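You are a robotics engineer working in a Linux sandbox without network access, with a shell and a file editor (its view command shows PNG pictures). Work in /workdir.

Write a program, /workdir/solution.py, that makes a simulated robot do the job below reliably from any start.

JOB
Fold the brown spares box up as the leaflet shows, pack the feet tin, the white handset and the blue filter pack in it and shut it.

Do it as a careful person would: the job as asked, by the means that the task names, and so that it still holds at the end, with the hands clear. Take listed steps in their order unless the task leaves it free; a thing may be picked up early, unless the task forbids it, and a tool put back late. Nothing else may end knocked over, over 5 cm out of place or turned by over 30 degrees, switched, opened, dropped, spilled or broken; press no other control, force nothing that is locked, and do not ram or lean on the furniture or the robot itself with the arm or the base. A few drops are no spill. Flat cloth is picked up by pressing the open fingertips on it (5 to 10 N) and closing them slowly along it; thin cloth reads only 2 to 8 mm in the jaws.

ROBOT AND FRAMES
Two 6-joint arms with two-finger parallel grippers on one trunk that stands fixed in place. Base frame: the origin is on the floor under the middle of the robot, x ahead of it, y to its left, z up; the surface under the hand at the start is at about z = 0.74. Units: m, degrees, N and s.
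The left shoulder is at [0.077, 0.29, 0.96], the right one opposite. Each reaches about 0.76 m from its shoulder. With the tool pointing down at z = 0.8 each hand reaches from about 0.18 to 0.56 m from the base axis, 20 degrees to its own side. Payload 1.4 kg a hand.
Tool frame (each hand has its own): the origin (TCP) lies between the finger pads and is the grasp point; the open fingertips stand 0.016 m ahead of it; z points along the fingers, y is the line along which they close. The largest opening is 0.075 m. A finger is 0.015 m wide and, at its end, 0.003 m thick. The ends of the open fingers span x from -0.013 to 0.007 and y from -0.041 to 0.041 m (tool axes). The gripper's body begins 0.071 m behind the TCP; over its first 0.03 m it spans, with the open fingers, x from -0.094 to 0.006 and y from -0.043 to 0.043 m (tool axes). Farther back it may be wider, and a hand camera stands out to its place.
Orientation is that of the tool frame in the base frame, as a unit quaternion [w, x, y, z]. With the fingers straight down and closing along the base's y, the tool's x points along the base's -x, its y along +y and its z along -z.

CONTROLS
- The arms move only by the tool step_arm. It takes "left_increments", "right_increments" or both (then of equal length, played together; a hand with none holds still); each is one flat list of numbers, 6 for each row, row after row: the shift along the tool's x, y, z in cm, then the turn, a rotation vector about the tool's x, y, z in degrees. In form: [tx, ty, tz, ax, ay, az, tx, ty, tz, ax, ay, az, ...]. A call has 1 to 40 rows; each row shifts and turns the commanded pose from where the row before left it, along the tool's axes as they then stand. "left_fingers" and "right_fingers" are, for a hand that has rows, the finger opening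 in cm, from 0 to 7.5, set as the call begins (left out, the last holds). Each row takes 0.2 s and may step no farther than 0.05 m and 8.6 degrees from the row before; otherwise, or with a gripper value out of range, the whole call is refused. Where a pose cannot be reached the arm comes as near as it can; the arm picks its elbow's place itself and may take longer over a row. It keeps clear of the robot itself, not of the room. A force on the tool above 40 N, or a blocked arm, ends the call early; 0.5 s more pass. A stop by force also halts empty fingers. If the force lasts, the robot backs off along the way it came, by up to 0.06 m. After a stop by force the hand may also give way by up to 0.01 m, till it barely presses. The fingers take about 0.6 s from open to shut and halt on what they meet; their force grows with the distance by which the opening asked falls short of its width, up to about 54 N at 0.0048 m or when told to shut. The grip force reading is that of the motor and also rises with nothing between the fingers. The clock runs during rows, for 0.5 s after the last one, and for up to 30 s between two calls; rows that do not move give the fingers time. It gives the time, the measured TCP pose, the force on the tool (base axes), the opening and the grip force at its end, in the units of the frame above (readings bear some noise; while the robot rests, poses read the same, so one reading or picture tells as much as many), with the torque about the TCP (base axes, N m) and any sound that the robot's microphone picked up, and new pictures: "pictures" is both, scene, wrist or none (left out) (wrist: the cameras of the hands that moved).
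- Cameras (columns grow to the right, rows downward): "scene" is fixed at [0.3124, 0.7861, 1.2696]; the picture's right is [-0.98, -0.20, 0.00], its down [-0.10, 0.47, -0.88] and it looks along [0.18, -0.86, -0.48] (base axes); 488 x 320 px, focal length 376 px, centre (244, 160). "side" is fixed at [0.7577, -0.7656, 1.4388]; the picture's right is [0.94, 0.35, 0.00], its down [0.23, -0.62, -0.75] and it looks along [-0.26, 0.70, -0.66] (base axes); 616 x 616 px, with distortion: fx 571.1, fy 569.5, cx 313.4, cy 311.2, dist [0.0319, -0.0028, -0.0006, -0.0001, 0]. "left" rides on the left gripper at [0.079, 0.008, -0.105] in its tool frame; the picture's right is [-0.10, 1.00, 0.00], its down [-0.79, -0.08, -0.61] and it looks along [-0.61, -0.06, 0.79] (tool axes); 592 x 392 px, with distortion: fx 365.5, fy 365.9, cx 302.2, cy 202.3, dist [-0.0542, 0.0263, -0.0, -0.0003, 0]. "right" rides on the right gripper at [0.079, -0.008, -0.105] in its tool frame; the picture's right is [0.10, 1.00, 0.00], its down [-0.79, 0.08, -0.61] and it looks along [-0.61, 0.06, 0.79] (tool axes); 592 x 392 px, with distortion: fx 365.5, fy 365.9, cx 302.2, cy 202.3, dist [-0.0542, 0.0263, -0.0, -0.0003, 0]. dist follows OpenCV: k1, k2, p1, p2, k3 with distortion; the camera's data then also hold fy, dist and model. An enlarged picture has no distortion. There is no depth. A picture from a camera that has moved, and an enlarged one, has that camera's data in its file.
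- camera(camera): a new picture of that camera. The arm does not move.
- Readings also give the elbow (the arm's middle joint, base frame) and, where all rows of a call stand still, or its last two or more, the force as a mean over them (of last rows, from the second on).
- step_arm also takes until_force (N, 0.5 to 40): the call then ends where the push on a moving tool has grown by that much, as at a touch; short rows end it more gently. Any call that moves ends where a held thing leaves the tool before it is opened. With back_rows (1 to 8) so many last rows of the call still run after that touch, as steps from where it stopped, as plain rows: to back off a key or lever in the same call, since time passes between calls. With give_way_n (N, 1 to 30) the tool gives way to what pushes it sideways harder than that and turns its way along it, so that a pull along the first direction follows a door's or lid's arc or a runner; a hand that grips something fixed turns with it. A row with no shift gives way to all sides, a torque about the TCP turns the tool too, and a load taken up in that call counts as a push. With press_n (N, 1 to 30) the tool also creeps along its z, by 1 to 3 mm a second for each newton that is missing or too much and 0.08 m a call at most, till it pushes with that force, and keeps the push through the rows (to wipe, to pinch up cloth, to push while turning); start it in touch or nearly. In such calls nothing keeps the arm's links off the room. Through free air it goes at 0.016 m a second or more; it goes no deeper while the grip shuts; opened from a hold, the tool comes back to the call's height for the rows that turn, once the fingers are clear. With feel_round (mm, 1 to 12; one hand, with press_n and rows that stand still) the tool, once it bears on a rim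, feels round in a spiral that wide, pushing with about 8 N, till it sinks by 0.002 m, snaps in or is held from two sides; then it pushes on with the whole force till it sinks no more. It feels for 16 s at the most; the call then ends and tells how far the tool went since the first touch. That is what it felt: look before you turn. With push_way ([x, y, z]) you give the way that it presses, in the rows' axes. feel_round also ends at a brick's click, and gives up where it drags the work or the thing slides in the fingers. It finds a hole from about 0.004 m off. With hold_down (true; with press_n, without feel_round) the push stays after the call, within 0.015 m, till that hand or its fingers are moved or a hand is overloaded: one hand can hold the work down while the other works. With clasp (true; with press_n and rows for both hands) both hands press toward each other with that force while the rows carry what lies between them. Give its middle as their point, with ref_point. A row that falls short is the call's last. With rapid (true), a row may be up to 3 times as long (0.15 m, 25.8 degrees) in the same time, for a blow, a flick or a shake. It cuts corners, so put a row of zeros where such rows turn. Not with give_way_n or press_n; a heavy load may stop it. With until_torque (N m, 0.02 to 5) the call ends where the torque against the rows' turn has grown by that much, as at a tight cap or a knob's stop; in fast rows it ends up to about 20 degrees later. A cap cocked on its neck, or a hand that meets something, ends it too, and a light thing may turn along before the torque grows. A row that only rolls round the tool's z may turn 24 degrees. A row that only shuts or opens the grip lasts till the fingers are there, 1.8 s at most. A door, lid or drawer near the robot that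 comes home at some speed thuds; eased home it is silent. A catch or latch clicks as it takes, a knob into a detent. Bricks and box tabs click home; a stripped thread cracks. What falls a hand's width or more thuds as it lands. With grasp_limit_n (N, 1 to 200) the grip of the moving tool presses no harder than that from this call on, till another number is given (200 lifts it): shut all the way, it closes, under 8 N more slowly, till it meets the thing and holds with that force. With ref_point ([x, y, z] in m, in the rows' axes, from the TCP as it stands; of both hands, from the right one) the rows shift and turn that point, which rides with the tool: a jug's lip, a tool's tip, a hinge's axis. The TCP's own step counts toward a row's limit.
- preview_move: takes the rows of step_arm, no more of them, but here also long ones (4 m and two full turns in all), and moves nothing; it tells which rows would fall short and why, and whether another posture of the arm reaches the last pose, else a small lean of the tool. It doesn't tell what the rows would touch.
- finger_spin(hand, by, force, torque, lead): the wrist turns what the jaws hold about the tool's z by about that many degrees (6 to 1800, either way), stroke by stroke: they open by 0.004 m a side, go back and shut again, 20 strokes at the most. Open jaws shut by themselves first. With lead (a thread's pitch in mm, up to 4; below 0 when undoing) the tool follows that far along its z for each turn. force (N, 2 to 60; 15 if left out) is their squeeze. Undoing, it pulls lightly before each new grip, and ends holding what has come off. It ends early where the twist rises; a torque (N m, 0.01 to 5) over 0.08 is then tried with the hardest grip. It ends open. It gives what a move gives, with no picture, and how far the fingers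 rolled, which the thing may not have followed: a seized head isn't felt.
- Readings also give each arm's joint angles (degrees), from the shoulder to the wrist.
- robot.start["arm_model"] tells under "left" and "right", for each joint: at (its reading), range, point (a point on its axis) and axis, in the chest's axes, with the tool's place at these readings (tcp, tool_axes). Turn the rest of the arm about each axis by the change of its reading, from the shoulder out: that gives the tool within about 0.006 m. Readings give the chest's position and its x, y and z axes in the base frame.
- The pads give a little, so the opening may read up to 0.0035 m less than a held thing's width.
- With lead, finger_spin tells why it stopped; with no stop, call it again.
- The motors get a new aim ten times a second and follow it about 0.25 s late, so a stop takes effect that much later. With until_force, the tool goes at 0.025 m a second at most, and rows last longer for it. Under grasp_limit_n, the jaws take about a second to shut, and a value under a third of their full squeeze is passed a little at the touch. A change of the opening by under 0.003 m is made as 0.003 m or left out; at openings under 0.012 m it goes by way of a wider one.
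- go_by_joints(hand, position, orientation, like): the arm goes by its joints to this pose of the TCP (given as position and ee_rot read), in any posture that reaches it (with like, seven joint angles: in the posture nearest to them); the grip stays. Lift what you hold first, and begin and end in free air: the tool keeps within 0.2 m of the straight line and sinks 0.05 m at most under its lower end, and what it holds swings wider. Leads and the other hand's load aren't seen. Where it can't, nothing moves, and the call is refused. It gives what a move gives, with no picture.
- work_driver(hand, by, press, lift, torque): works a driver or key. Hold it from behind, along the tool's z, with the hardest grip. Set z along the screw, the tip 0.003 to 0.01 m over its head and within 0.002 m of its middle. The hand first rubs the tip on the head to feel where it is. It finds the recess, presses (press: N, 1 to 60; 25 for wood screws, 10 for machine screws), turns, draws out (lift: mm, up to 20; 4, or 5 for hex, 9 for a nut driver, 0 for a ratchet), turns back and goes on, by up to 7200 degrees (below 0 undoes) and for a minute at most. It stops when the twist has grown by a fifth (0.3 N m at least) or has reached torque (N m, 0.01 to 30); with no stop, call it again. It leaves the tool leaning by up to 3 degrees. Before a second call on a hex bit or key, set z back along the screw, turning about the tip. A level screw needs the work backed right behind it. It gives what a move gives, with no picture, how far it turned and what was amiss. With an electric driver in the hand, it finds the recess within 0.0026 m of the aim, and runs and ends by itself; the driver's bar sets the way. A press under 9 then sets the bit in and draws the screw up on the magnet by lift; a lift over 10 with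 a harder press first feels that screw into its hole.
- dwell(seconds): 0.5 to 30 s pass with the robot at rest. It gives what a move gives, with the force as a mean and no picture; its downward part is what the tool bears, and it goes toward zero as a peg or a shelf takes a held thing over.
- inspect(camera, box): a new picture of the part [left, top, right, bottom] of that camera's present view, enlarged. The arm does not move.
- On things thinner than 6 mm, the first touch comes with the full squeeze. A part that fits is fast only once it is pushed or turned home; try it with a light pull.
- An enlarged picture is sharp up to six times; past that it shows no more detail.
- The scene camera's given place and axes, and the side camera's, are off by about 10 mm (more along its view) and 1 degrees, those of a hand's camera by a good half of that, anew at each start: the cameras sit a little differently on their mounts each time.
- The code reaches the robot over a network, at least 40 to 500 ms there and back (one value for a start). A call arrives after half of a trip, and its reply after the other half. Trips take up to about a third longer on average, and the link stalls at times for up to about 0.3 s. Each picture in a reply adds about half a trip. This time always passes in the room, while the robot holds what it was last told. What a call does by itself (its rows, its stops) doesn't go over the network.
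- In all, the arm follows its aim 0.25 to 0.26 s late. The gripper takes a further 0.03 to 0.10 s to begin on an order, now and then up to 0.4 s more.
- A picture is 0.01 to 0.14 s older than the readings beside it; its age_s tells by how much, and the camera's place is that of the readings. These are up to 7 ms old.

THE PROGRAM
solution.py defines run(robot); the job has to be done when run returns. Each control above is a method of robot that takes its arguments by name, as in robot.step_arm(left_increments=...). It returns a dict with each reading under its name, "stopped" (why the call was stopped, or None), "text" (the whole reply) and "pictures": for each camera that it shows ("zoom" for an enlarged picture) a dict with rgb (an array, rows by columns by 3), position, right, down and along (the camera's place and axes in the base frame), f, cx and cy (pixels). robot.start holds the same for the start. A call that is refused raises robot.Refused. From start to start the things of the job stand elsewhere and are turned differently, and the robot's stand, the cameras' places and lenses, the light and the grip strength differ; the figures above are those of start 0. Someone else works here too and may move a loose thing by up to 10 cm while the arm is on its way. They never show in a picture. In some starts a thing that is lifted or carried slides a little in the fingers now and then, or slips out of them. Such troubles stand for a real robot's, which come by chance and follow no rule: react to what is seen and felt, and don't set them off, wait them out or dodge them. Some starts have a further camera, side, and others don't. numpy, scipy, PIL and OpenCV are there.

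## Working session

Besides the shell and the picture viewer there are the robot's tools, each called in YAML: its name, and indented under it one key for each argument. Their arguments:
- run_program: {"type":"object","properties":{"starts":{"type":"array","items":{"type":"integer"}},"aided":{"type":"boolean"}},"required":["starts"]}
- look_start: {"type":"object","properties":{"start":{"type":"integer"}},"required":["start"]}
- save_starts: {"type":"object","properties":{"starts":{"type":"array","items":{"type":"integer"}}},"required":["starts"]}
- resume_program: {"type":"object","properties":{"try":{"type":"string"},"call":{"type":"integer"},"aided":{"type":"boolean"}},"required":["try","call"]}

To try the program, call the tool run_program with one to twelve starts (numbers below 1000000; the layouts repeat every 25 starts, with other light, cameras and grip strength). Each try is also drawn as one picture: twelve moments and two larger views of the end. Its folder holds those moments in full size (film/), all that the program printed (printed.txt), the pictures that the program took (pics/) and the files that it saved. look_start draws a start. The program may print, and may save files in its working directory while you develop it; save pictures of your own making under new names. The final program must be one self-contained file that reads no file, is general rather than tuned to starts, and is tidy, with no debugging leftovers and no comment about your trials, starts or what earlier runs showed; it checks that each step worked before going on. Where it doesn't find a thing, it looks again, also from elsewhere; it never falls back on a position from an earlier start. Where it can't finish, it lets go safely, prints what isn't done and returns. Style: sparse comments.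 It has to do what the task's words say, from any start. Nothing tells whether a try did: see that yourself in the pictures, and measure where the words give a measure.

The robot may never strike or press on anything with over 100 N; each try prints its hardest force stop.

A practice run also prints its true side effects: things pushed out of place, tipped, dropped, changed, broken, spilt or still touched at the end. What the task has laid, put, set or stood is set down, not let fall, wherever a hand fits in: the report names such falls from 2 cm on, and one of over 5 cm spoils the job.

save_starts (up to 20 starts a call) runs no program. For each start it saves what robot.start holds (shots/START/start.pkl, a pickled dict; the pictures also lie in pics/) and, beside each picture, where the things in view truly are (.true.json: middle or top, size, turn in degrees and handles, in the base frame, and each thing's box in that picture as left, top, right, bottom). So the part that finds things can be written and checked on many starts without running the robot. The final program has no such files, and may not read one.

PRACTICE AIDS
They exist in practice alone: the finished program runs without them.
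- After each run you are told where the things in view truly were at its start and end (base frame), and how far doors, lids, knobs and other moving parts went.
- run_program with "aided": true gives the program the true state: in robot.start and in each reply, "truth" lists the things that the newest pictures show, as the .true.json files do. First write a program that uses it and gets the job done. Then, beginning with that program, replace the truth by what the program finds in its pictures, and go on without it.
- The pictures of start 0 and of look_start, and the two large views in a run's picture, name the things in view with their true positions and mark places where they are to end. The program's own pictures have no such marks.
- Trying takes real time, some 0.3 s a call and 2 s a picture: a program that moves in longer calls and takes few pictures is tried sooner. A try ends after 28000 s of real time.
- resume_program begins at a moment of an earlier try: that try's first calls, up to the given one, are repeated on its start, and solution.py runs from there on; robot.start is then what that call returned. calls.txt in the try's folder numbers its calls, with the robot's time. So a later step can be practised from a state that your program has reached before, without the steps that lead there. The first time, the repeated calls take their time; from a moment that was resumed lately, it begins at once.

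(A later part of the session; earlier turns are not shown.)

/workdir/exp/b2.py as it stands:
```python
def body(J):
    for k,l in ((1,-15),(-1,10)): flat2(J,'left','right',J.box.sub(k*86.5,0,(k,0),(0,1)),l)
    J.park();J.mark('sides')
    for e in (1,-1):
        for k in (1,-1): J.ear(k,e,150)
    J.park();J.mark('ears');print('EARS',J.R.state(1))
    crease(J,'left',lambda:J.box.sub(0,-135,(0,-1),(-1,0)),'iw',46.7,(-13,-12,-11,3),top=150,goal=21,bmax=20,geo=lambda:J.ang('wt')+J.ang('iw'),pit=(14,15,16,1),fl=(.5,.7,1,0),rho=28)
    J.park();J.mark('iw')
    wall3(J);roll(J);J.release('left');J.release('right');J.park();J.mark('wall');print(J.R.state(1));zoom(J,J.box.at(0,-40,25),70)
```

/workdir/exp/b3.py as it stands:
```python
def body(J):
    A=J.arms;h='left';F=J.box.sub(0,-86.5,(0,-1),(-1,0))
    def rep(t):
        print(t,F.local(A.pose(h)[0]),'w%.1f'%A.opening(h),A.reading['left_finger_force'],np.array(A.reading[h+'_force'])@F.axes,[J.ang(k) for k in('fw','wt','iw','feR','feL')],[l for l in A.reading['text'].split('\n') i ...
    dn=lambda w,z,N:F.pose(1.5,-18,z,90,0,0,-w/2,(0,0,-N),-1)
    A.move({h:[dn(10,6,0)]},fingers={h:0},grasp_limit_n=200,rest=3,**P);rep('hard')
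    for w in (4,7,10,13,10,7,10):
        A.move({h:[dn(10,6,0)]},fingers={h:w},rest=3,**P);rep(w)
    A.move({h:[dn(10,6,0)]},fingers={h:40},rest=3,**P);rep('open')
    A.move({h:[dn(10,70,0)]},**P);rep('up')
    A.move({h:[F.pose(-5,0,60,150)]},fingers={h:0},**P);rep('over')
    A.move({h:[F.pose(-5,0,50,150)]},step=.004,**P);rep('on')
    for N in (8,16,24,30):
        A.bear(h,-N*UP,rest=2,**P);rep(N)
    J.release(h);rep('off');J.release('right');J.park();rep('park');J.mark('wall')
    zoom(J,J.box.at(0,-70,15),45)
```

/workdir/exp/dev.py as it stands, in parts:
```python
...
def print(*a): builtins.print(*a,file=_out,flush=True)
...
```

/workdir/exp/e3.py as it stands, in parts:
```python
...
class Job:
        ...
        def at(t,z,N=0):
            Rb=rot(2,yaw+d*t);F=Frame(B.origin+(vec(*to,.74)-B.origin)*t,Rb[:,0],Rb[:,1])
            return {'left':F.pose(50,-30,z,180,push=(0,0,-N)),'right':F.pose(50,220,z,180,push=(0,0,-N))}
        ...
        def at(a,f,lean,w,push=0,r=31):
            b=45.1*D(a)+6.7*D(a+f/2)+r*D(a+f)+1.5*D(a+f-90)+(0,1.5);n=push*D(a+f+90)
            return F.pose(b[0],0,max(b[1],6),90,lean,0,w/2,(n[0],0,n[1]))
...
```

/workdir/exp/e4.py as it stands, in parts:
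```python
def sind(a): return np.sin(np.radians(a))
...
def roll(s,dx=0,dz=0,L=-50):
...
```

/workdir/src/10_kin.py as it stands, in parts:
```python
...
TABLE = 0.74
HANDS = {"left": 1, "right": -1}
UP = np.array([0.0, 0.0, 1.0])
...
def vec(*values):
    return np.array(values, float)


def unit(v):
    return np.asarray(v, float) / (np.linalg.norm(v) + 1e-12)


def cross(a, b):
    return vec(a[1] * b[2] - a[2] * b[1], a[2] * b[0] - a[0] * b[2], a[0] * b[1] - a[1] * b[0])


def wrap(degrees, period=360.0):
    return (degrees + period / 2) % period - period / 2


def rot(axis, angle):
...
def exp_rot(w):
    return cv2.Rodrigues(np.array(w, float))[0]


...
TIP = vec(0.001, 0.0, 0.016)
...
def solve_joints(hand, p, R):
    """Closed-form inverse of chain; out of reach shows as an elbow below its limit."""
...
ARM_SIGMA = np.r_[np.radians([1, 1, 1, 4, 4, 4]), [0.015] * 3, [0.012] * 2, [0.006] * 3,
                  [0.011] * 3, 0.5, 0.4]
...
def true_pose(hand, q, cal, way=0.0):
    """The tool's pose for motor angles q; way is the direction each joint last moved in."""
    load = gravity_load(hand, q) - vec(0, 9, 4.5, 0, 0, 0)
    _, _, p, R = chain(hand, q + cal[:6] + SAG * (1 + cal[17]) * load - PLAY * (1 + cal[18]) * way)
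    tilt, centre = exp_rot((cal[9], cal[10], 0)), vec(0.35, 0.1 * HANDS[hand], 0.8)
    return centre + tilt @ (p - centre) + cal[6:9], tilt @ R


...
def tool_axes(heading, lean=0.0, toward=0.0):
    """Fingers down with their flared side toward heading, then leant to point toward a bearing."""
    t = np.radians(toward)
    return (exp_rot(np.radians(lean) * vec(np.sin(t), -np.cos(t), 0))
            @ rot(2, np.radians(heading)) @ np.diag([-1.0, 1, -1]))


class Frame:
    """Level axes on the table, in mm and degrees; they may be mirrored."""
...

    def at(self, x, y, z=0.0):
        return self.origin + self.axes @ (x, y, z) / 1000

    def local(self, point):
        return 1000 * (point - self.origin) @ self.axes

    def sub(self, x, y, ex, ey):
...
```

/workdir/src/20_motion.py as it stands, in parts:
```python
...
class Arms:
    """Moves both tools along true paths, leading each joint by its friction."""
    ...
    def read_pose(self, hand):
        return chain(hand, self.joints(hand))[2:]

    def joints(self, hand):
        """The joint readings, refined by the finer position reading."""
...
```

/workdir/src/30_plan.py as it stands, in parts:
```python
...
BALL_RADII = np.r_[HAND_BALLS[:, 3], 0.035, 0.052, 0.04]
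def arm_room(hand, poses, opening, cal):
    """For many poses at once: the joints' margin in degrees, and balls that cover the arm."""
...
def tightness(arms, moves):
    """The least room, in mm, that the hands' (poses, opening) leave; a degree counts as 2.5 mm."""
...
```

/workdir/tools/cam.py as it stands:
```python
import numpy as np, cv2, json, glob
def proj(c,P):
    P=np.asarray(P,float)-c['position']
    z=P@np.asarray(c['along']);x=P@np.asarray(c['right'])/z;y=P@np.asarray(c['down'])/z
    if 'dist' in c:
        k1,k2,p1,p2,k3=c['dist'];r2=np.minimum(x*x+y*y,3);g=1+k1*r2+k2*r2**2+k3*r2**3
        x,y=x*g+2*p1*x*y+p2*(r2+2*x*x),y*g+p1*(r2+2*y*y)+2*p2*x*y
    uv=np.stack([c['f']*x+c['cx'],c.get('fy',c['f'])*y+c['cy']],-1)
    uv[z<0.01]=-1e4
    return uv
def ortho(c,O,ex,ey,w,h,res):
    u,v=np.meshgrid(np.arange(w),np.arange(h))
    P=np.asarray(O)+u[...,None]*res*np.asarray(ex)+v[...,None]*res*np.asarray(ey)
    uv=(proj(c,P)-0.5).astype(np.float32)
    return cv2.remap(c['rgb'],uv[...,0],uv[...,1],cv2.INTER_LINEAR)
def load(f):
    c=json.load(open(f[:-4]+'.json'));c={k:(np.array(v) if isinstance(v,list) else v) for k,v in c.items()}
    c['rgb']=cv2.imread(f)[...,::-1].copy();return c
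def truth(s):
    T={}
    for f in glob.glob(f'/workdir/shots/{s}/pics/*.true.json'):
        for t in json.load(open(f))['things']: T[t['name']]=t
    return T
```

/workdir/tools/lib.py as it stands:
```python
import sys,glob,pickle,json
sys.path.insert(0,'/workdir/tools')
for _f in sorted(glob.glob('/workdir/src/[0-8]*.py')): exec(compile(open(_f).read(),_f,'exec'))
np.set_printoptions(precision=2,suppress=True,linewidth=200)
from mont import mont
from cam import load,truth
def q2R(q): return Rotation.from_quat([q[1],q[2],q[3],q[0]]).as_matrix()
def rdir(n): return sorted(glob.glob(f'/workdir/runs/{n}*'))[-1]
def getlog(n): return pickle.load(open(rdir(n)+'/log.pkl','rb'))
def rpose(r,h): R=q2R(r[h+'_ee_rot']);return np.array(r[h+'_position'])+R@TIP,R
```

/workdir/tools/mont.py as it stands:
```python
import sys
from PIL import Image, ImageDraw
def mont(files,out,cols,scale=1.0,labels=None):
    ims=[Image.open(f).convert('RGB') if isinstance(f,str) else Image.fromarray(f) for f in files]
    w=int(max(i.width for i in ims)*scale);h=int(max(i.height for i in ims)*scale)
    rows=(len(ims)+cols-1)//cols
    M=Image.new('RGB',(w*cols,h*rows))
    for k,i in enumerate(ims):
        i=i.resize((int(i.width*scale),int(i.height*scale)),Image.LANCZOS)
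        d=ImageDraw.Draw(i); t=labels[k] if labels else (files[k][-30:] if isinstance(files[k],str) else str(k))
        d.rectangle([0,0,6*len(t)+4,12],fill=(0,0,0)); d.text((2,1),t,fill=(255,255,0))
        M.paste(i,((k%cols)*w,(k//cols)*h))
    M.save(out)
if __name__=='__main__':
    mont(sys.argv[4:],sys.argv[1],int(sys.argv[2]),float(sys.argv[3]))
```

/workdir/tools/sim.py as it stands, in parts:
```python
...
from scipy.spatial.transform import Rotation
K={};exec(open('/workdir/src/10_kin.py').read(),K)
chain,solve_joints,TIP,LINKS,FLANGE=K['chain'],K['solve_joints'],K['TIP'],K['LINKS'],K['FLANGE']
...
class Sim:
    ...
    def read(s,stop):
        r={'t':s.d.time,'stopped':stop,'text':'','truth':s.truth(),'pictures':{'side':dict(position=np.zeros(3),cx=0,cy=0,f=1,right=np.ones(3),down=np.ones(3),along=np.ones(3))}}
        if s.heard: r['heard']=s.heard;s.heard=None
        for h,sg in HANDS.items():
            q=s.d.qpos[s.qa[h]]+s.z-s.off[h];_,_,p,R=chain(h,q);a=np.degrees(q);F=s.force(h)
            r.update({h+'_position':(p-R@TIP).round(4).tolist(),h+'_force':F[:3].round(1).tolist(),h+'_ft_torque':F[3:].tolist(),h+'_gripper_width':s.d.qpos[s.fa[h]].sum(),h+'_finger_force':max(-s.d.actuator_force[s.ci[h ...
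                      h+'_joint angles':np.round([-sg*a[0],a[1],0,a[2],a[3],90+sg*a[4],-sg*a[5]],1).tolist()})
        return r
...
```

```bash
cd /workdir; mkdir -p old; cp src/*.py exp/e3.py exp/e4.py exp/b2.py exp/b3.py exp/b4.py exp/dev.py old/
python3 - <<'E'
s=open('src/10_kin.py').read()
s=s.replace('''def wrap(degrees''','''def sind(degrees):
    return np.sin(np.radians(degrees))


def cosd(degrees):
    return np.cos(np.radians(degrees))


def polar(length, degrees):
    return length * vec(cosd(degrees), sind(degrees))


def bearing(v):
    return np.degrees(np.arctan2(v[1], v[0]))


def wrap(degrees''')
s=s.replace('''    def at(self, x, y, z=0.0):
        return self.origin + self.axes @ (x, y, z) / 1000
''','''    def at(self, x, y, z=0.0):
        return self.world(vec(x, y, z))

    def world(self, points):
        return self.origin + points @ self.axes.T / 1000
''')
open('src/10_kin.py','w').write(s)
E
cat > src/40_box.py <<'E'


# ---------------------------------------------------------------- the box
# Box axes, in mm from the middle of its base: y toward the lid, x toward the robot.

NEAR, FAR, BACK, FRONT = 1, -1, 1, -1
HALF, WALL, RIDGE, INNER, LID, FLAP, WING = 86.5, 45.1, 6.7, 44.0, 163.0, 36.8, 36.6
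CARD, EAR_HINGE, WING_HINGE = 3.0, 83.2, 82.1


class Panel:
    """A convex piece of the blank, with points along its rim."""

    def __init__(self, parent, hinge, out, corners):
        self.parent, self.hinge, self.axis = parent, vec(*hinge, 0), cross(vec(*out, 0), UP)
        self.corners = np.array([vec(*c, 0) for c in corners])
        sides = np.roll(self.corners, -1, 0) - self.corners
        normals = np.array([unit(cross(side, UP)) for side in sides])
        self.normals = normals * np.sign(normals[0] @ (self.corners[0] - self.corners.mean(0)))
        self.offsets = (self.normals * self.corners).sum(1)
        counts = (np.linalg.norm(sides, axis=1) / 5).astype(int)
        rim = [(corner + side * (i + 0.8) / (count + 0.6), normal)
               for corner, side, normal, count in zip(self.corners, sides, self.normals, counts)
               for i in range(count)]
        self.rim, self.outward = np.array(rim).transpose(1, 0, 2)


def make_panels():
    def strip(parent, y, length, near_width, far_width):
        corners = [(-near_width, y), (near_width, y), (far_width, y + length), (-far_width, y + length)]
        return Panel(parent, (0, y), (0, np.sign(length)), corners)

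    panels = {"base": strip(None, -HALF, 2 * HALF, HALF, HALF),
              "front": strip("base", -HALF, -WALL, 88, 88),
              "ridge": strip("front", -HALF - WALL, -RIDGE, 84, 84),
              "inner": strip("ridge", -HALF - WALL - RIDGE, -INNER, 83.5, 80.8),
              "back": strip("base", HALF, WALL, HALF, HALF),
              "lid": strip("back", HALF + WALL, LID, WING_HINGE, WING_HINGE),
              "flap": strip("lid", HALF + WALL + LID, FLAP, 76.8, 65.4)}
    wing = [(WING_HINGE, 137.8), (96.3, 143), (107, 157), (118.7, 178), (118.7, 273.7), (WING_HINGE, 288)]
    for k in (NEAR, FAR):
        side = [(HALF, -EAR_HINGE), (HALF + WALL, -EAR_HINGE), (HALF + WALL, EAR_HINGE), (HALF, EAR_HINGE)]
        panels["side", k] = Panel("base", (k * HALF, 0), (k, 0), np.multiply(side, (k, 1)))
        panels["wing", k] = Panel("lid", (k * WING_HINGE, 0), (k, 0), np.multiply(wing, (k, 1)))
        for end, tip in ((FRONT, 143.5), (BACK, 134.8)):
            ear = [(89.9, EAR_HINGE), (129.7, EAR_HINGE), (129.7, tip - 19.3), (119.6, tip), (89.9, tip)]
            panels["ear", k, end] = Panel(("side", k), (0, end * EAR_HINGE), (0, end),
                                          np.multiply(ear, (k, end)))
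    return panels


PANELS = make_panels()


def box_frame(x, y, heading, mirror):
    """The box's axes when its lid lies toward heading (in radians)."""
    along = rot(2, heading)[:, 0]
    return Frame(vec(x, y, TABLE), mirror * cross(along, UP), along)


def carried_by(names):
    """These panels and all that hang on them."""
    names = list(names)
    for name, panel in PANELS.items():
        if panel.parent in names and name not in names:
            names.append(name)
    return names


class Shape:
    """The blank with its creases folded by the given angles."""

    def __init__(self, angles):
        self.places = {}
        for name, panel in PANELS.items():
            R, t = self.places.get(panel.parent, (np.eye(3), UP * CARD / 2))
            turn = exp_rot(np.radians(angles[name]) * panel.axis)
            self.places[name] = R @ turn, t + R @ (panel.hinge - turn @ panel.hinge)

    def rim(self, names=PANELS):
        """Rim points, their outward directions and their panels' normals."""
        parts = []
        for name in names:
            (R, t), panel = self.places[name], PANELS[name]
            parts.append([panel.rim @ R.T + t, panel.outward @ R.T, 0 * panel.rim + R[:, 2]])
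        return np.concatenate(parts, axis=1)

    def depth(self, eye, points):
        """How far beyond each point the line of sight first meets the card."""
        nearest = np.full(len(points), np.inf)
        for name, (R, t) in self.places.items():
            origin, rays = (eye - t) @ R, (points - eye) @ R
            share = -origin[2] / (rays[:, 2] + 1e-9)
            hits = origin + share[:, None] * rays
            inside = (hits @ PANELS[name].normals.T < PANELS[name].offsets + 1).all(1) & (share > 0)
            nearest = np.where(inside, np.minimum(nearest, share), nearest)
        return (nearest - 1) * np.linalg.norm(points - eye, axis=1)

    def outline(self, eye, names=PANELS):
        """Rim points as seen from eye, the way out from each, and which lie against table or card."""
        points, outward, normals = self.rim(names)
        aside = np.cross(np.cross(normals, outward), eye - points)
        aside *= (np.sign((aside * outward).sum(1)) / np.linalg.norm(aside, axis=1))[:, None]
        points = points + CARD / 2 * normals * np.sign((aside * normals).sum(1))[:, None]
        probes = np.concatenate([points + 1.5 * aside, points + 4.5 * aside])
        beyond = self.depth(eye, probes).reshape(2, -1).min(0)
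        return points, aside, np.isinf(beyond), np.isfinite(beyond) & (beyond > 6)
E
cat > src/50_sight.py <<'E'


# ---------------------------------------------------------------- seeing

def band(value, low, high, soft):
    """1 between low and high, fading to 0 over soft."""
    return np.clip(np.minimum(value - low, high - value) / soft + 1, 0, 1)


class View:
    """A picture from a hand's camera, with its colours taken relative to the table's."""

    def __init__(self, arms, hand, picture):
        self.arms, self.hand, self.q, self.way = arms, hand, arms.joints(hand), arms.way[hand].copy()
        p, R = arms.read_pose(hand)
        axes = np.column_stack([picture[key] for key in ("right", "down", "along")])
        self.mount = R.T @ (picture["position"] - p), R.T @ axes
        self.focal = vec(picture["f"], picture.get("fy", picture["f"]))
        self.centre = vec(picture["cx"], picture["cy"]) - 0.5
        self.lens = picture.get("dist", np.zeros(5))
        red, green, blue = np.log(cv2.GaussianBlur(np.float32(picture["rgb"]), (0, 0), 0.8) + 6).T
        self.colours = np.stack([(red + green + blue) / 3, red - blue, 2 * green - red - blue]).T.copy()

    def table_colour(self):
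        x, y = np.mgrid[0.3:0.65:0.005, -0.4:0.5:0.005]
        colours = self.sample(self.colours, self.pixels(np.stack([x, y, 0 * x + TABLE], -1)))
        colours = colours[colours[..., 0] > 0]
        return np.median(colours[colours[:, 0] >= np.percentile(colours[:, 0], 80)], axis=0)

    def balance(self, table_colour):
        self.colours -= np.float32(table_colour)
        light, warm, green = self.colours.transpose(2, 0, 1)
        self.card = band(warm, 0.3, 0.75, 0.12) * band(green, -0.04, 0.2, 0.08) * band(light, -1.3, 1, 0.3)
        self.table = band(warm, -0.15, 0.14, 0.12) * band(light, -0.9, 1, 0.4)

    def place(self, cal=None):
        cal = self.arms.cal[self.hand] if cal is None else cal
        p, R = true_pose(self.hand, self.q, cal, self.way)
        return p + R @ (self.mount[0] + cal[11:14]), R @ exp_rot(cal[14:17]) @ self.mount[1]

    def project(self, seen):
        """Pixels of points given in the camera's axes."""
        k1, k2, p1, p2, k3 = self.lens
        x, y = np.moveaxis(seen[..., :2] / np.maximum(seen[..., 2:], 1e-3), -1, 0)
        r2 = np.minimum(x * x + y * y, 2)
        gain = 1 + r2 * (k1 + r2 * (k2 + r2 * k3)) + np.clip(2 * p1 * y + 2 * p2 * x, -0.1, 0.1)
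        return np.stack([x * gain + p2 * r2, y * gain + p1 * r2], -1) * self.focal + self.centre

    def pixels(self, points):
        eye, axes = self.place()
        return self.project((points - eye) @ axes)

    @staticmethod
    def sample(image, pixels):
        grid = np.float32(np.clip(pixels, -9, 9999)).reshape(-1, pixels.shape[-2], 2)
        if grid.size == 0:
            return np.zeros(pixels.shape[:-1] + image.shape[2:])
        values = cv2.remap(image, grid, None, cv2.INTER_LINEAR)
        return values.reshape(pixels.shape[:-1] + image.shape[2:])

    def outline(self, frame, shape):
        """Points of the box's outline against the table, and the way out from each."""
        points, aside, outer, _ = shape.outline(frame.local(self.place()[0]))
        return frame.world(points[outer]), aside[outer] @ frame.axes.T

    def across(self, points, aside, offsets):
        """The pixels on lines across an edge, and the lines' directions."""
        pixels = self.pixels(points)
        normals = self.pixels(points + 0.001 * aside) - pixels
        normals /= np.linalg.norm(normals, axis=1, keepdims=True) + 1e-9
        return pixels[:, None] + offsets[:, None] * normals[:, None], normals

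    def pull(self, frame, shape, reach):
        """Normal equations for the small motion that lays the outline on the edges seen near it."""
        points, aside = self.outline(frame, shape)
        offsets = np.arange(-reach - 3.0, reach + 3.1, 0.5)
        lines, normals = self.across(points, aside, offsets)
        warm = self.sample(self.colours, lines)[..., 1]
        drop = (warm[:, 4:-8] - warm[:, 8:-4]) * (self.sample(self.card, lines)[:, :-12] > 0.3)
        drop *= self.sample(self.table, lines)[:, 12:] > 0.3
        best = np.argmax(drop * (1 - 0.2 * (offsets[6:-6] / reach) ** 2), axis=1)
        rows = np.nonzero((drop.max(1) > 0.12) & (best > 0) & (best < drop.shape[1] - 1))[0]
        a, b, c = (warm[rows, best[rows] + i + 4] - warm[rows, best[rows] + i + 8] for i in (-1, 0, 1))
        miss = offsets[best[rows] + 6] + np.clip(0.25 * (c - a) / np.maximum(2 * b - a - c, 1e-3), -0.5, 0.5)
        eye, axes = self.place()
        seen = (points[rows] - eye) @ axes
        slope = np.stack([((self.project(seen + step) - self.project(seen)) * normals[rows]).sum(1)
                          for step in 1e-4 * np.eye(3)], 1) / 1e-4
        J = np.c_[slope, np.cross(seen, slope)]
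        weight = 0.3 / ((0.25 * reach) ** 2 + miss ** 2)
        self.misses = points[rows], miss
        return J.T @ (J * weight[:, None]), J.T @ (weight * miss)


VIEW_NOISE = np.diag([0.0003 ** 2] * 3 + [0.001 ** 2] * 3)


class Box:
    """Where the box is believed to lie and how far each crease is folded."""

    def __init__(self):
        self.place, self.mirror = vec(0.42, 0.0, 0.0), 1
        self.angles = dict.fromkeys(PANELS, 0.0)

    @property
    def frame(self):
        return box_frame(*self.place, self.mirror)

    def search(self, views, shift, turn):
        """Tries places up to shift (m) and turn (degrees) away, coarsely first."""
        shape = Shape(self.angles)
        outlines = [view.outline(self.frame, shape) for view in views]

        def scores(moves, margin, stride):
            turns = Rotation.from_rotvec(moves[:, 2:] * UP).as_matrix().transpose(0, 2, 1)
            total = 0.0
            for view, (points, aside) in zip(views, outlines):
                for sign, image in ((-1, view.card - view.table), (1, view.table - view.card)):
                    probes = (points + sign * margin * aside - self.frame.origin)[::stride] @ turns
                    probes += (self.frame.origin + moves * (1, 1, 0))[:, None]
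                    total = total + view.sample(image, view.pixels(probes)).sum(1)
            return total

        def grid(step, shifts, turns):
            cells = np.mgrid[-shifts:shifts + 1, -shifts:shifts + 1, -turns:turns + 1]
            return cells.reshape(3, -1).T * (step, step, step / 0.2)

        step = max(shift / 10, 0.008)
        moves = grid(step, round(shift / step), round(np.radians(turn) * 0.2 / step))
        while True:
            stride = 6 if len(moves) > 2000 else 2
            found = np.concatenate([scores(moves[i:i + 5000], 0.8 * step + 0.002, stride)
                                    for i in range(0, len(moves), 5000)])
            moves, step = moves[np.argsort(-found)[:30]], step / 2
            if step < 0.0012:
                break
            moves = np.unique((moves[:, None] + grid(step, 1, 1)).reshape(-1, 3).round(6), axis=0)
        self.place = self.place + moves[0]

    def refine(self, views, reaches=(6, 3, 2), arms=None):
        """Lays the outline on the edges; given the arms, it also corrects their calibration."""
        shape, count = Shape(self.angles), len(ARM_SIGMA) if arms else 0
        slots = {hand: 3 + i * count + np.arange(count) for i, hand in enumerate(HANDS)}
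        scale = np.r_[0.05, 0.05, 0.2, ARM_SIGMA[:count]]

        def relative(view, change):
            frame = box_frame(*(self.place + change[:3]), self.mirror)
            eye, axes = view.place(arms.cal[view.hand] + change[3:] if arms else None)
            return axes.T @ (frame.origin - eye), axes.T @ frame.axes

        for reach in reaches:
            H, g = np.eye(3 + 2 * count), np.zeros(3 + 2 * count)
            if arms:
                g[3:] = np.concatenate([-arms.cal[hand] / ARM_SIGMA for hand in HANDS])
            for view in views:
                p0, R0 = relative(view, 0 * scale)
                J = np.zeros((6, len(g)))
                for slot, change in zip(np.r_[0:3, slots[view.hand]], 1e-3 * np.diag(scale)):
                    p, R = relative(view, change)
                    turn = R @ np.linalg.inv(R0)
                    J[:, slot] = 1e3 * np.r_[p - turn @ p0, turn[2, 1], turn[0, 2], turn[1, 0]]
                weight, pull = view.pull(self.frame, shape, reach)
                trust = J.T @ np.linalg.inv(np.eye(6) + weight @ VIEW_NOISE)
                H, g = H + trust @ weight @ J, g + trust @ pull
            change = np.linalg.solve(H, g)
            self.H = H
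            self.place = self.place + change[:3] * scale[:3]
            for hand in HANDS if arms else ():
                arms.cal[hand] = arms.cal[hand] + change[slots[hand]] * ARM_SIGMA

    def agreement(self, views):
        """The share of the outline in sight that has card inside it and table outside."""
        shape, right, wrong = Shape(self.angles), 0.0, 0.0
        for view in views:
            lines, _ = view.across(*view.outline(self.frame, shape), vec(-3, 3))
            card, table = view.sample(view.card, lines), view.sample(view.table, lines)
            right += card[:, 0] @ table[:, 1]
            wrong += np.maximum(table[:, 0], card[:, 1]).sum()
        return right / (right + wrong + 10)
E
cat > tools/old005.py <<'E'
def views005(run):
    L=pickle.load(open(f'/workdir/runs/{run}/log.pkl','rb'))
    class R: start=L[0][2]
    A=Arms(R);V={}
    for h in HANDS:
        rs=[r for n,k,r in L if h+'_increments' in k and k.get('pictures')];V[h]=[]
        for r,f in zip(rs,sorted(glob.glob(f'/workdir/runs/{run}/pics/*_{h}.png'))[1:]):
            A.reading=r;p,Rc=r['cmd'][h];A.way[h]=np.sign(solve_joints(h,p+Rc@TIP,Rc)-A.joints(h));V[h].append(View(A,h,load(f)))
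        t=np.array([v.table_colour() for v in V[h]]);print('table',t.mean(0),t.std(0))
        for v in V[h]: v.balance(np.median(t,0))
    return A,V,[t for t in L[0][2]['truth'] if t['name']=='brown spares box'][0]
E
cat > /tmp/a.py <<'E'
exec(open('/workdir/tools/lib.py').read());exec(open('/workdir/tools/old005.py').read());import time
for run in('005_start0','005_start7'):
    A,V,T=views005(run);B=Box();t=time.time();print(T['centre'],T['yaw']+90)
    B.search(V['left'][::8]+V['right'][::8],.25,180);print(B.place*(1000,1000,57.3),time.time()-t)
    al=V['left']+V['right']
    for r in (30,30,30,20,20,12,12,6,6,3,2,2):
        B.refine(al,(r,),A);m=np.concatenate([v.misses[1] for v in al]);print(r,len(m),'%.2f %.2f'%(np.median(abs(m)),B.agreement(al)),end=' | ')
    print(B.place*(1000,1000,57.3),time.time()-t)
    U=np.r_[[57.3]*6,[1000]*3,57.3,57.3,[1000]*3,[57.3]*3,1,1]
    for h in HANDS: print(A.cal[h]*U)
E
python3 /tmp/a.py
```

```text
table [5.12 0.16 0.04] [0.18 0.13 0.02]
table [4.92 0.25 0.02] [0.14 0.02 0.  ]
[0.451, -0.047, 0.742] -68.0
[451.25 -56.25 -71.18] 1.1493659019470215
30 4385 6.04 0.61 | 30 4732 1.35 0.85 | 30 4721 0.59 0.92 | 20 4695 0.42 0.92 | 20 4683 0.38 0.92 | 12 4617 0.37 0.93 | 12 4622 0.37 0.93 | 6 4598 0.37 0.93 | 6 4599 0.37 0.93 | 3 4545 0.36 0.92 | 2 4497 0.36 0.92 | 2 4495 0.35 0.92 | [461.18 -46.92 -67.64] 6.443406820297241
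[-0.08  0.17 -0.11  0.29  1.06 -3.4  10.49  1.39  0.22  0.21  0.01 -3.83 -0.26  3.11  0.32 -0.34 -0.07 -0.27 -0.09]
[  0.57   0.5   -0.61  -4.97  -1.61   2.67 -10.49  -1.4    1.    -0.15   0.06   0.39   0.56   6.29   0.46  -0.76   0.05   0.35  -0.25]
table [5.39 0.12 0.02] [0.13 0.03 0.01]
table [5.05 0.19 0.02] [0.12 0.09 0.01]
[0.382, 0.06, 0.741] 264.0
[390.31  54.69 -91.77] 1.1321604251861572
30 3590 9.75 0.63 | 30 4483 1.54 0.88 | 30 4519 0.53 0.89 | 20 4506 0.45 0.90 | 20 4511 0.42 0.90 | 12 4491 0.42 0.90 | 12 4490 0.40 0.90 | 6 4471 0.40 0.89 | 6 4473 0.39 0.89 | 3 4400 0.38 0.89 | 2 4328 0.37 0.89 | 2 4320 0.38 0.89 | [374.13  52.88 -96.31] 6.448117733001709
[-0.55  0.36  0.89 -0.22 -1.02  5.44  0.48 -3.76  4.01  0.23 -0.99  5.67  5.36 -9.29 -0.39  0.63  0.03  0.19  0.  ]
[ 0.57  0.64  0.09  2.1  -4.06 -2.13 -0.48  3.76  1.91  0.27 -0.99  1.63 -0.76 -5.89 -0.18 -0.41 -0.04  0.23  0.14]
```

```bash
cd /workdir
cat > /tmp/a.py <<'E'
exec(open('/workdir/tools/lib.py').read());exec(open('/workdir/tools/old005.py').read());import collections
D=collections.defaultdict(list);S=Shape(Box().angles);rim,out,_=S.rim();nm=[n for n,p in PANELS.items() for _ in p.rim]
for run in('005_start0','005_start7'):
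    A,V,T=views005(run);B=Box()
    B.search(V['left'][::8]+V['right'][::8],.25,180)
    al=V['left']+V['right'];B.refine(al,(30,30,30,20,12,6,3,3,3),A);w=[]
    for v in al:
        P,m=v.misses;L=B.frame.local(P);i=cdist(L[:,:2],rim[:,:2]).argmin(1)
        if len(P)<10: continue
        n=out[i]@B.frame.axes.T;t=np.cross(n,UP);a=v.pixels(P+.001*n)-v.pixels(P);b=v.pixels(P+.001*t)-v.pixels(P);sc=abs(a[:,0]*b[:,1]-a[:,1]*b[:,0])/np.linalg.norm(b,axis=1)
        w.append(np.median(v.sample(v.colours,v.pixels(P+.006*n)),0))
        for j,k in enumerate(i):
            name=nm[k] if isinstance(nm[k],str) else nm[k][::2]
            D[name,round(abs(out[k,0]),1),round(out[k,1],1),'tab' if name=='inner' and 33<abs(rim[k,0])<62 else ''].append((m[j]/sc[j],L[j,2]))
    print(np.array(w).T[:,::2])
for k,v in D.items():
    v=np.array(v)
    if len(v)>40: print(*k,len(v),'top %.1f bottom %.1f'%(np.median(v[v[:,1]>1,0]),np.median(v[v[:,1]<1,0])))
E
python3 /tmp/a.py 2>/dev/null
```

```text
table [5.12 0.16 0.04] [0.18 0.13 0.02]
table [4.92 0.25 0.02] [0.14 0.02 0.  ]
[[-0.13 -0.01  0.03  0.04  0.03  0.07 -0.01 -0.06 -0.17  0.02 -0.34  0.    0.03  0.08 -0.04  0.07  0.01  0.3   0.24 -0.15 -0.01  0.02]
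 [ 0.    0.01  0.02  0.   -0.    0.    0.    0.01 -0.02  0.01  0.03 -0.02 -0.02 -0.   -0.   -0.02 -0.01 -0.05 -0.04 -0.01 -0.01 -0.02]
 [ 0.   -0.   -0.   -0.   -0.    0.    0.   -0.   -0.   -0.   -0.01 -0.    0.    0.01  0.    0.    0.    0.   -0.   -0.    0.    0.  ]]
table [5.39 0.12 0.02] [0.13 0.03 0.01]
table [5.05 0.19 0.02] [0.12 0.09 0.01]
[[-0.17  0.02  0.   -0.19 -0.07  0.02  0.04  0.    0.05 -0.23  0.    0.15 -0.08  0.06  0.02  0.04  0.12  0.01  0.02 -0.16  0.06  0.  ]
 [ 0.04 -0.01  0.    0.04  0.01 -0.    0.01  0.01 -0.    0.08 -0.01 -0.03  0.02  0.   -0.02 -0.03 -0.02 -0.04 -0.02  0.03 -0.04  0.  ]
 [-0.01  0.    0.   -0.01 -0.01 -0.01  0.01 -0.    0.   -0.    0.   -0.    0.    0.   -0.   -0.   -0.   -0.    0.    0.01 -0.01  0.  ]]
inner 1.0 -0.1  355 top 0.1 bottom -0.0
('ear', -1) 0.9 -0.5  204 top -0.3 bottom nan
('ear', -1) 0.0 -1.0  252 top -0.5 bottom -0.2
('side',) 1.0 0.0  2900 top -0.0 bottom -0.0
('ear', 1) 1.0 0.0  589 top -0.1 bottom -0.0
flap 1.0 0.3  327 top 0.0 bottom 0.1
flap 0.0 1.0  527 top -0.2 bottom nan
('wing',) 0.3 -0.9  113 top 0.2 bottom 0.5
('wing',) 0.8 -0.6  248 top 0.3 bottom -0.3
('wing',) 0.9 -0.5  218 top 0.3 bottom 0.1
('wing',) 1.0 0.0  836 top 0.2 bottom 0.2
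('ear', -1) 1.0 0.0  514 top -0.1 bottom -0.0
('ear', 1) 0.9 0.5  241 top 0.1 bottom 0.0
('ear', 1) 0.0 1.0  395 top 0.3 bottom 0.4
lid 1.0 0.0  125 top 0.6 bottom 0.9
lid 0.0 1.0  54 top 0.1 bottom nan
('wing',) 0.4 0.9  357 top -0.1 bottom nan
inner 0.0 -1.0  441 top 0.1 bottom nan
inner 0.0 -1.0 tab 172 top 2.7 bottom nan
```

```bash
cd /workdir; python3 - <<'E'
s=open('src/40_box.py').read()
s=s.replace("((FRONT, 143.5), (BACK, 134.8))","((FRONT, 143.2), (BACK, 135.1))").replace("(107, 157), (118.7, 178), (118.7, 273.7)","(107.3, 157), (118.9, 178), (118.9, 273.7)").replace("(96.3, 143)","(96.3, 142.7)").replace("36.8, 36.6","36.7, 36.8")
s=s.replace('''        for end, tip in''','''        tab = [(31.5, -182.3), (63.5, -182.3), (63.5, -185), (31.5, -185)]
        panels["tab", k] = Panel("inner", tab[0], (0, -1), np.multiply(tab, (k, 1)))
        for end, tip in''')
open('src/40_box.py','w').write(s)
E
cat > tools/design.py <<'E'
exec(open('/workdir/tools/lib.py').read())
r=pickle.load(open('shots/0/start.pkl','rb'))
class R: start=r
A=Arms(R);v=View(A,'left',r['pictures']['left']);rng=np.random.default_rng(1);S=Shape(Box().angles);Z=np.zeros(19)
blanks=[(.38,.06,-1.6),(.47,-.05,-1.1),(.36,.2,-1.7),(.46,-.12,1.6)]
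sc=np.r_[.05,.05,.2,ARM_SIGMA]
def info(q,way,pl):
    v.q,v.way=q,way;F=box_frame(*pl,1);P,As=v.outline(F,S);L,N=v.across(P,As,vec(0));u=L[:,0]
    ok=(u>5).all(1)&(u<(587,387)).all(1)&(abs(u[:,0]-265)>(u[:,1]-150)*.55);P,N=P[ok],N[ok]
    e,ax=v.place();s=(P-e)@ax;sl=np.stack([((v.project(s+d)-v.project(s))*N).sum(1) for d in 1e-4*np.eye(3)],1)/1e-4;J=np.c_[sl,np.cross(s,sl)];H=.5*J.T@J
    def rel(c): f=box_frame(*(pl+c[:3]),1);e,a=v.place(c[3:]);return a.T@(f.origin-e),a.T@f.axes
    p0,R0=rel(0*sc);K=[]
    for c in 1e-3*np.diag(sc): p,Rr=rel(c);t=Rr@np.linalg.inv(R0);K.append(1e3*np.r_[p-t@p0,t[2,1],t[0,2],t[1,0]])
    K=np.array(K).T;return K.T@np.linalg.inv(np.eye(6)+H@VIEW_NOISE)@H@K
def cand(c):
    pose=(vec(*c[:3]),tool_axes(*c[3:]));q=solve_joints('left',*pose);way=rng.choice([-1,1],6)
    return c,np.array([info(q,way,np.array(b)) for b in blanks])
C=[]
while len(C)<500:
    c=np.r_[np.round(rng.uniform((.26,.1,.84),(.44,.38,.96)),2),np.round(rng.uniform((-150,0,-180),(50,35,180))/5)*5]
    m,b=arm_room('left',[(c[:3],tool_axes(*c[3:]))],0,Z)
    if m[0]>12 and (b[0,:,1]-BALL_RADII).min()>.03 and b[0,:,0].max()<.48 and tightness(A,{'left':([(c[:3],tool_axes(*c[3:]))],0)})>30: C.append(cand(c))
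W=box_frame(.39,.05,-1.571,1);G=[]
for p in (W.pose(-100,-30,0,-90),W.pose(100,-20,0,90),W.pose(-70,0,0,90,-33),W.pose(10,-150,0,180),W.pose(10,-130,20,180,0,50),W.pose(0,-30,0,180,0,25),W.pose(90,-120,0,60)):
    q=solve_joints('left',*p[:2]);g=[]
    for b in blanks:
        f=lambda c:box_frame(*(np.array(b)+c[:3]),1).local(true_pose('left',q,c[3:])[0]);g.append(np.array([(f(c)-f(0*sc))*1e3 for c in 1e-3*np.diag(sc)]).T)
    G.append(g)
G=np.array(G)
def err(H): return np.sqrt(np.einsum('pbij,bjk,pbik->i',G,np.linalg.inv(H),G)/G.shape[0]/G.shape[1])
H=np.eye(22)+sum(cand(np.array(c))[1] for c in [(.3,.2,.95,70,0,0),(.38,.28,.95,0,10,0),(.3,.25,.95,-50,0,0),(.3,.3,.95,-100,0,0)]);print(err(H))
for n in range(9):
    c,h=min(C,key=lambda t:(err(H+t[1])**2).sum());H=H+h;print(c,err(H))
E
python3 tools/design.py
```

```text
[3.95 2.55 4.99]
[   0.27    0.16    0.85  -60.     35.   -125.  ] [1.28 1.63 1.72]
[   0.29    0.2     0.92 -100.     30.      5.  ] [0.91 0.88 1.05]
[  0.31   0.31   0.86 -80.    30.   -55.  ] [0.77 0.75 0.83]
[   0.42    0.23    0.87 -125.     35.     15.  ] [0.67 0.62 0.74]
[ 0.34  0.18  0.85 40.   30.   90.  ] [0.61 0.53 0.65]
[   0.36    0.13    0.84 -125.     30.    -70.  ] [0.54 0.49 0.6 ]
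[   0.33    0.35    0.87   30.     35.   -100.  ] [0.5  0.46 0.55]
[  0.27   0.15   0.85  25.    30.   -85.  ] [0.47 0.44 0.52]
[ 0.36  0.21  0.85  5.   30.   70.  ] [0.47 0.43 0.49]
```

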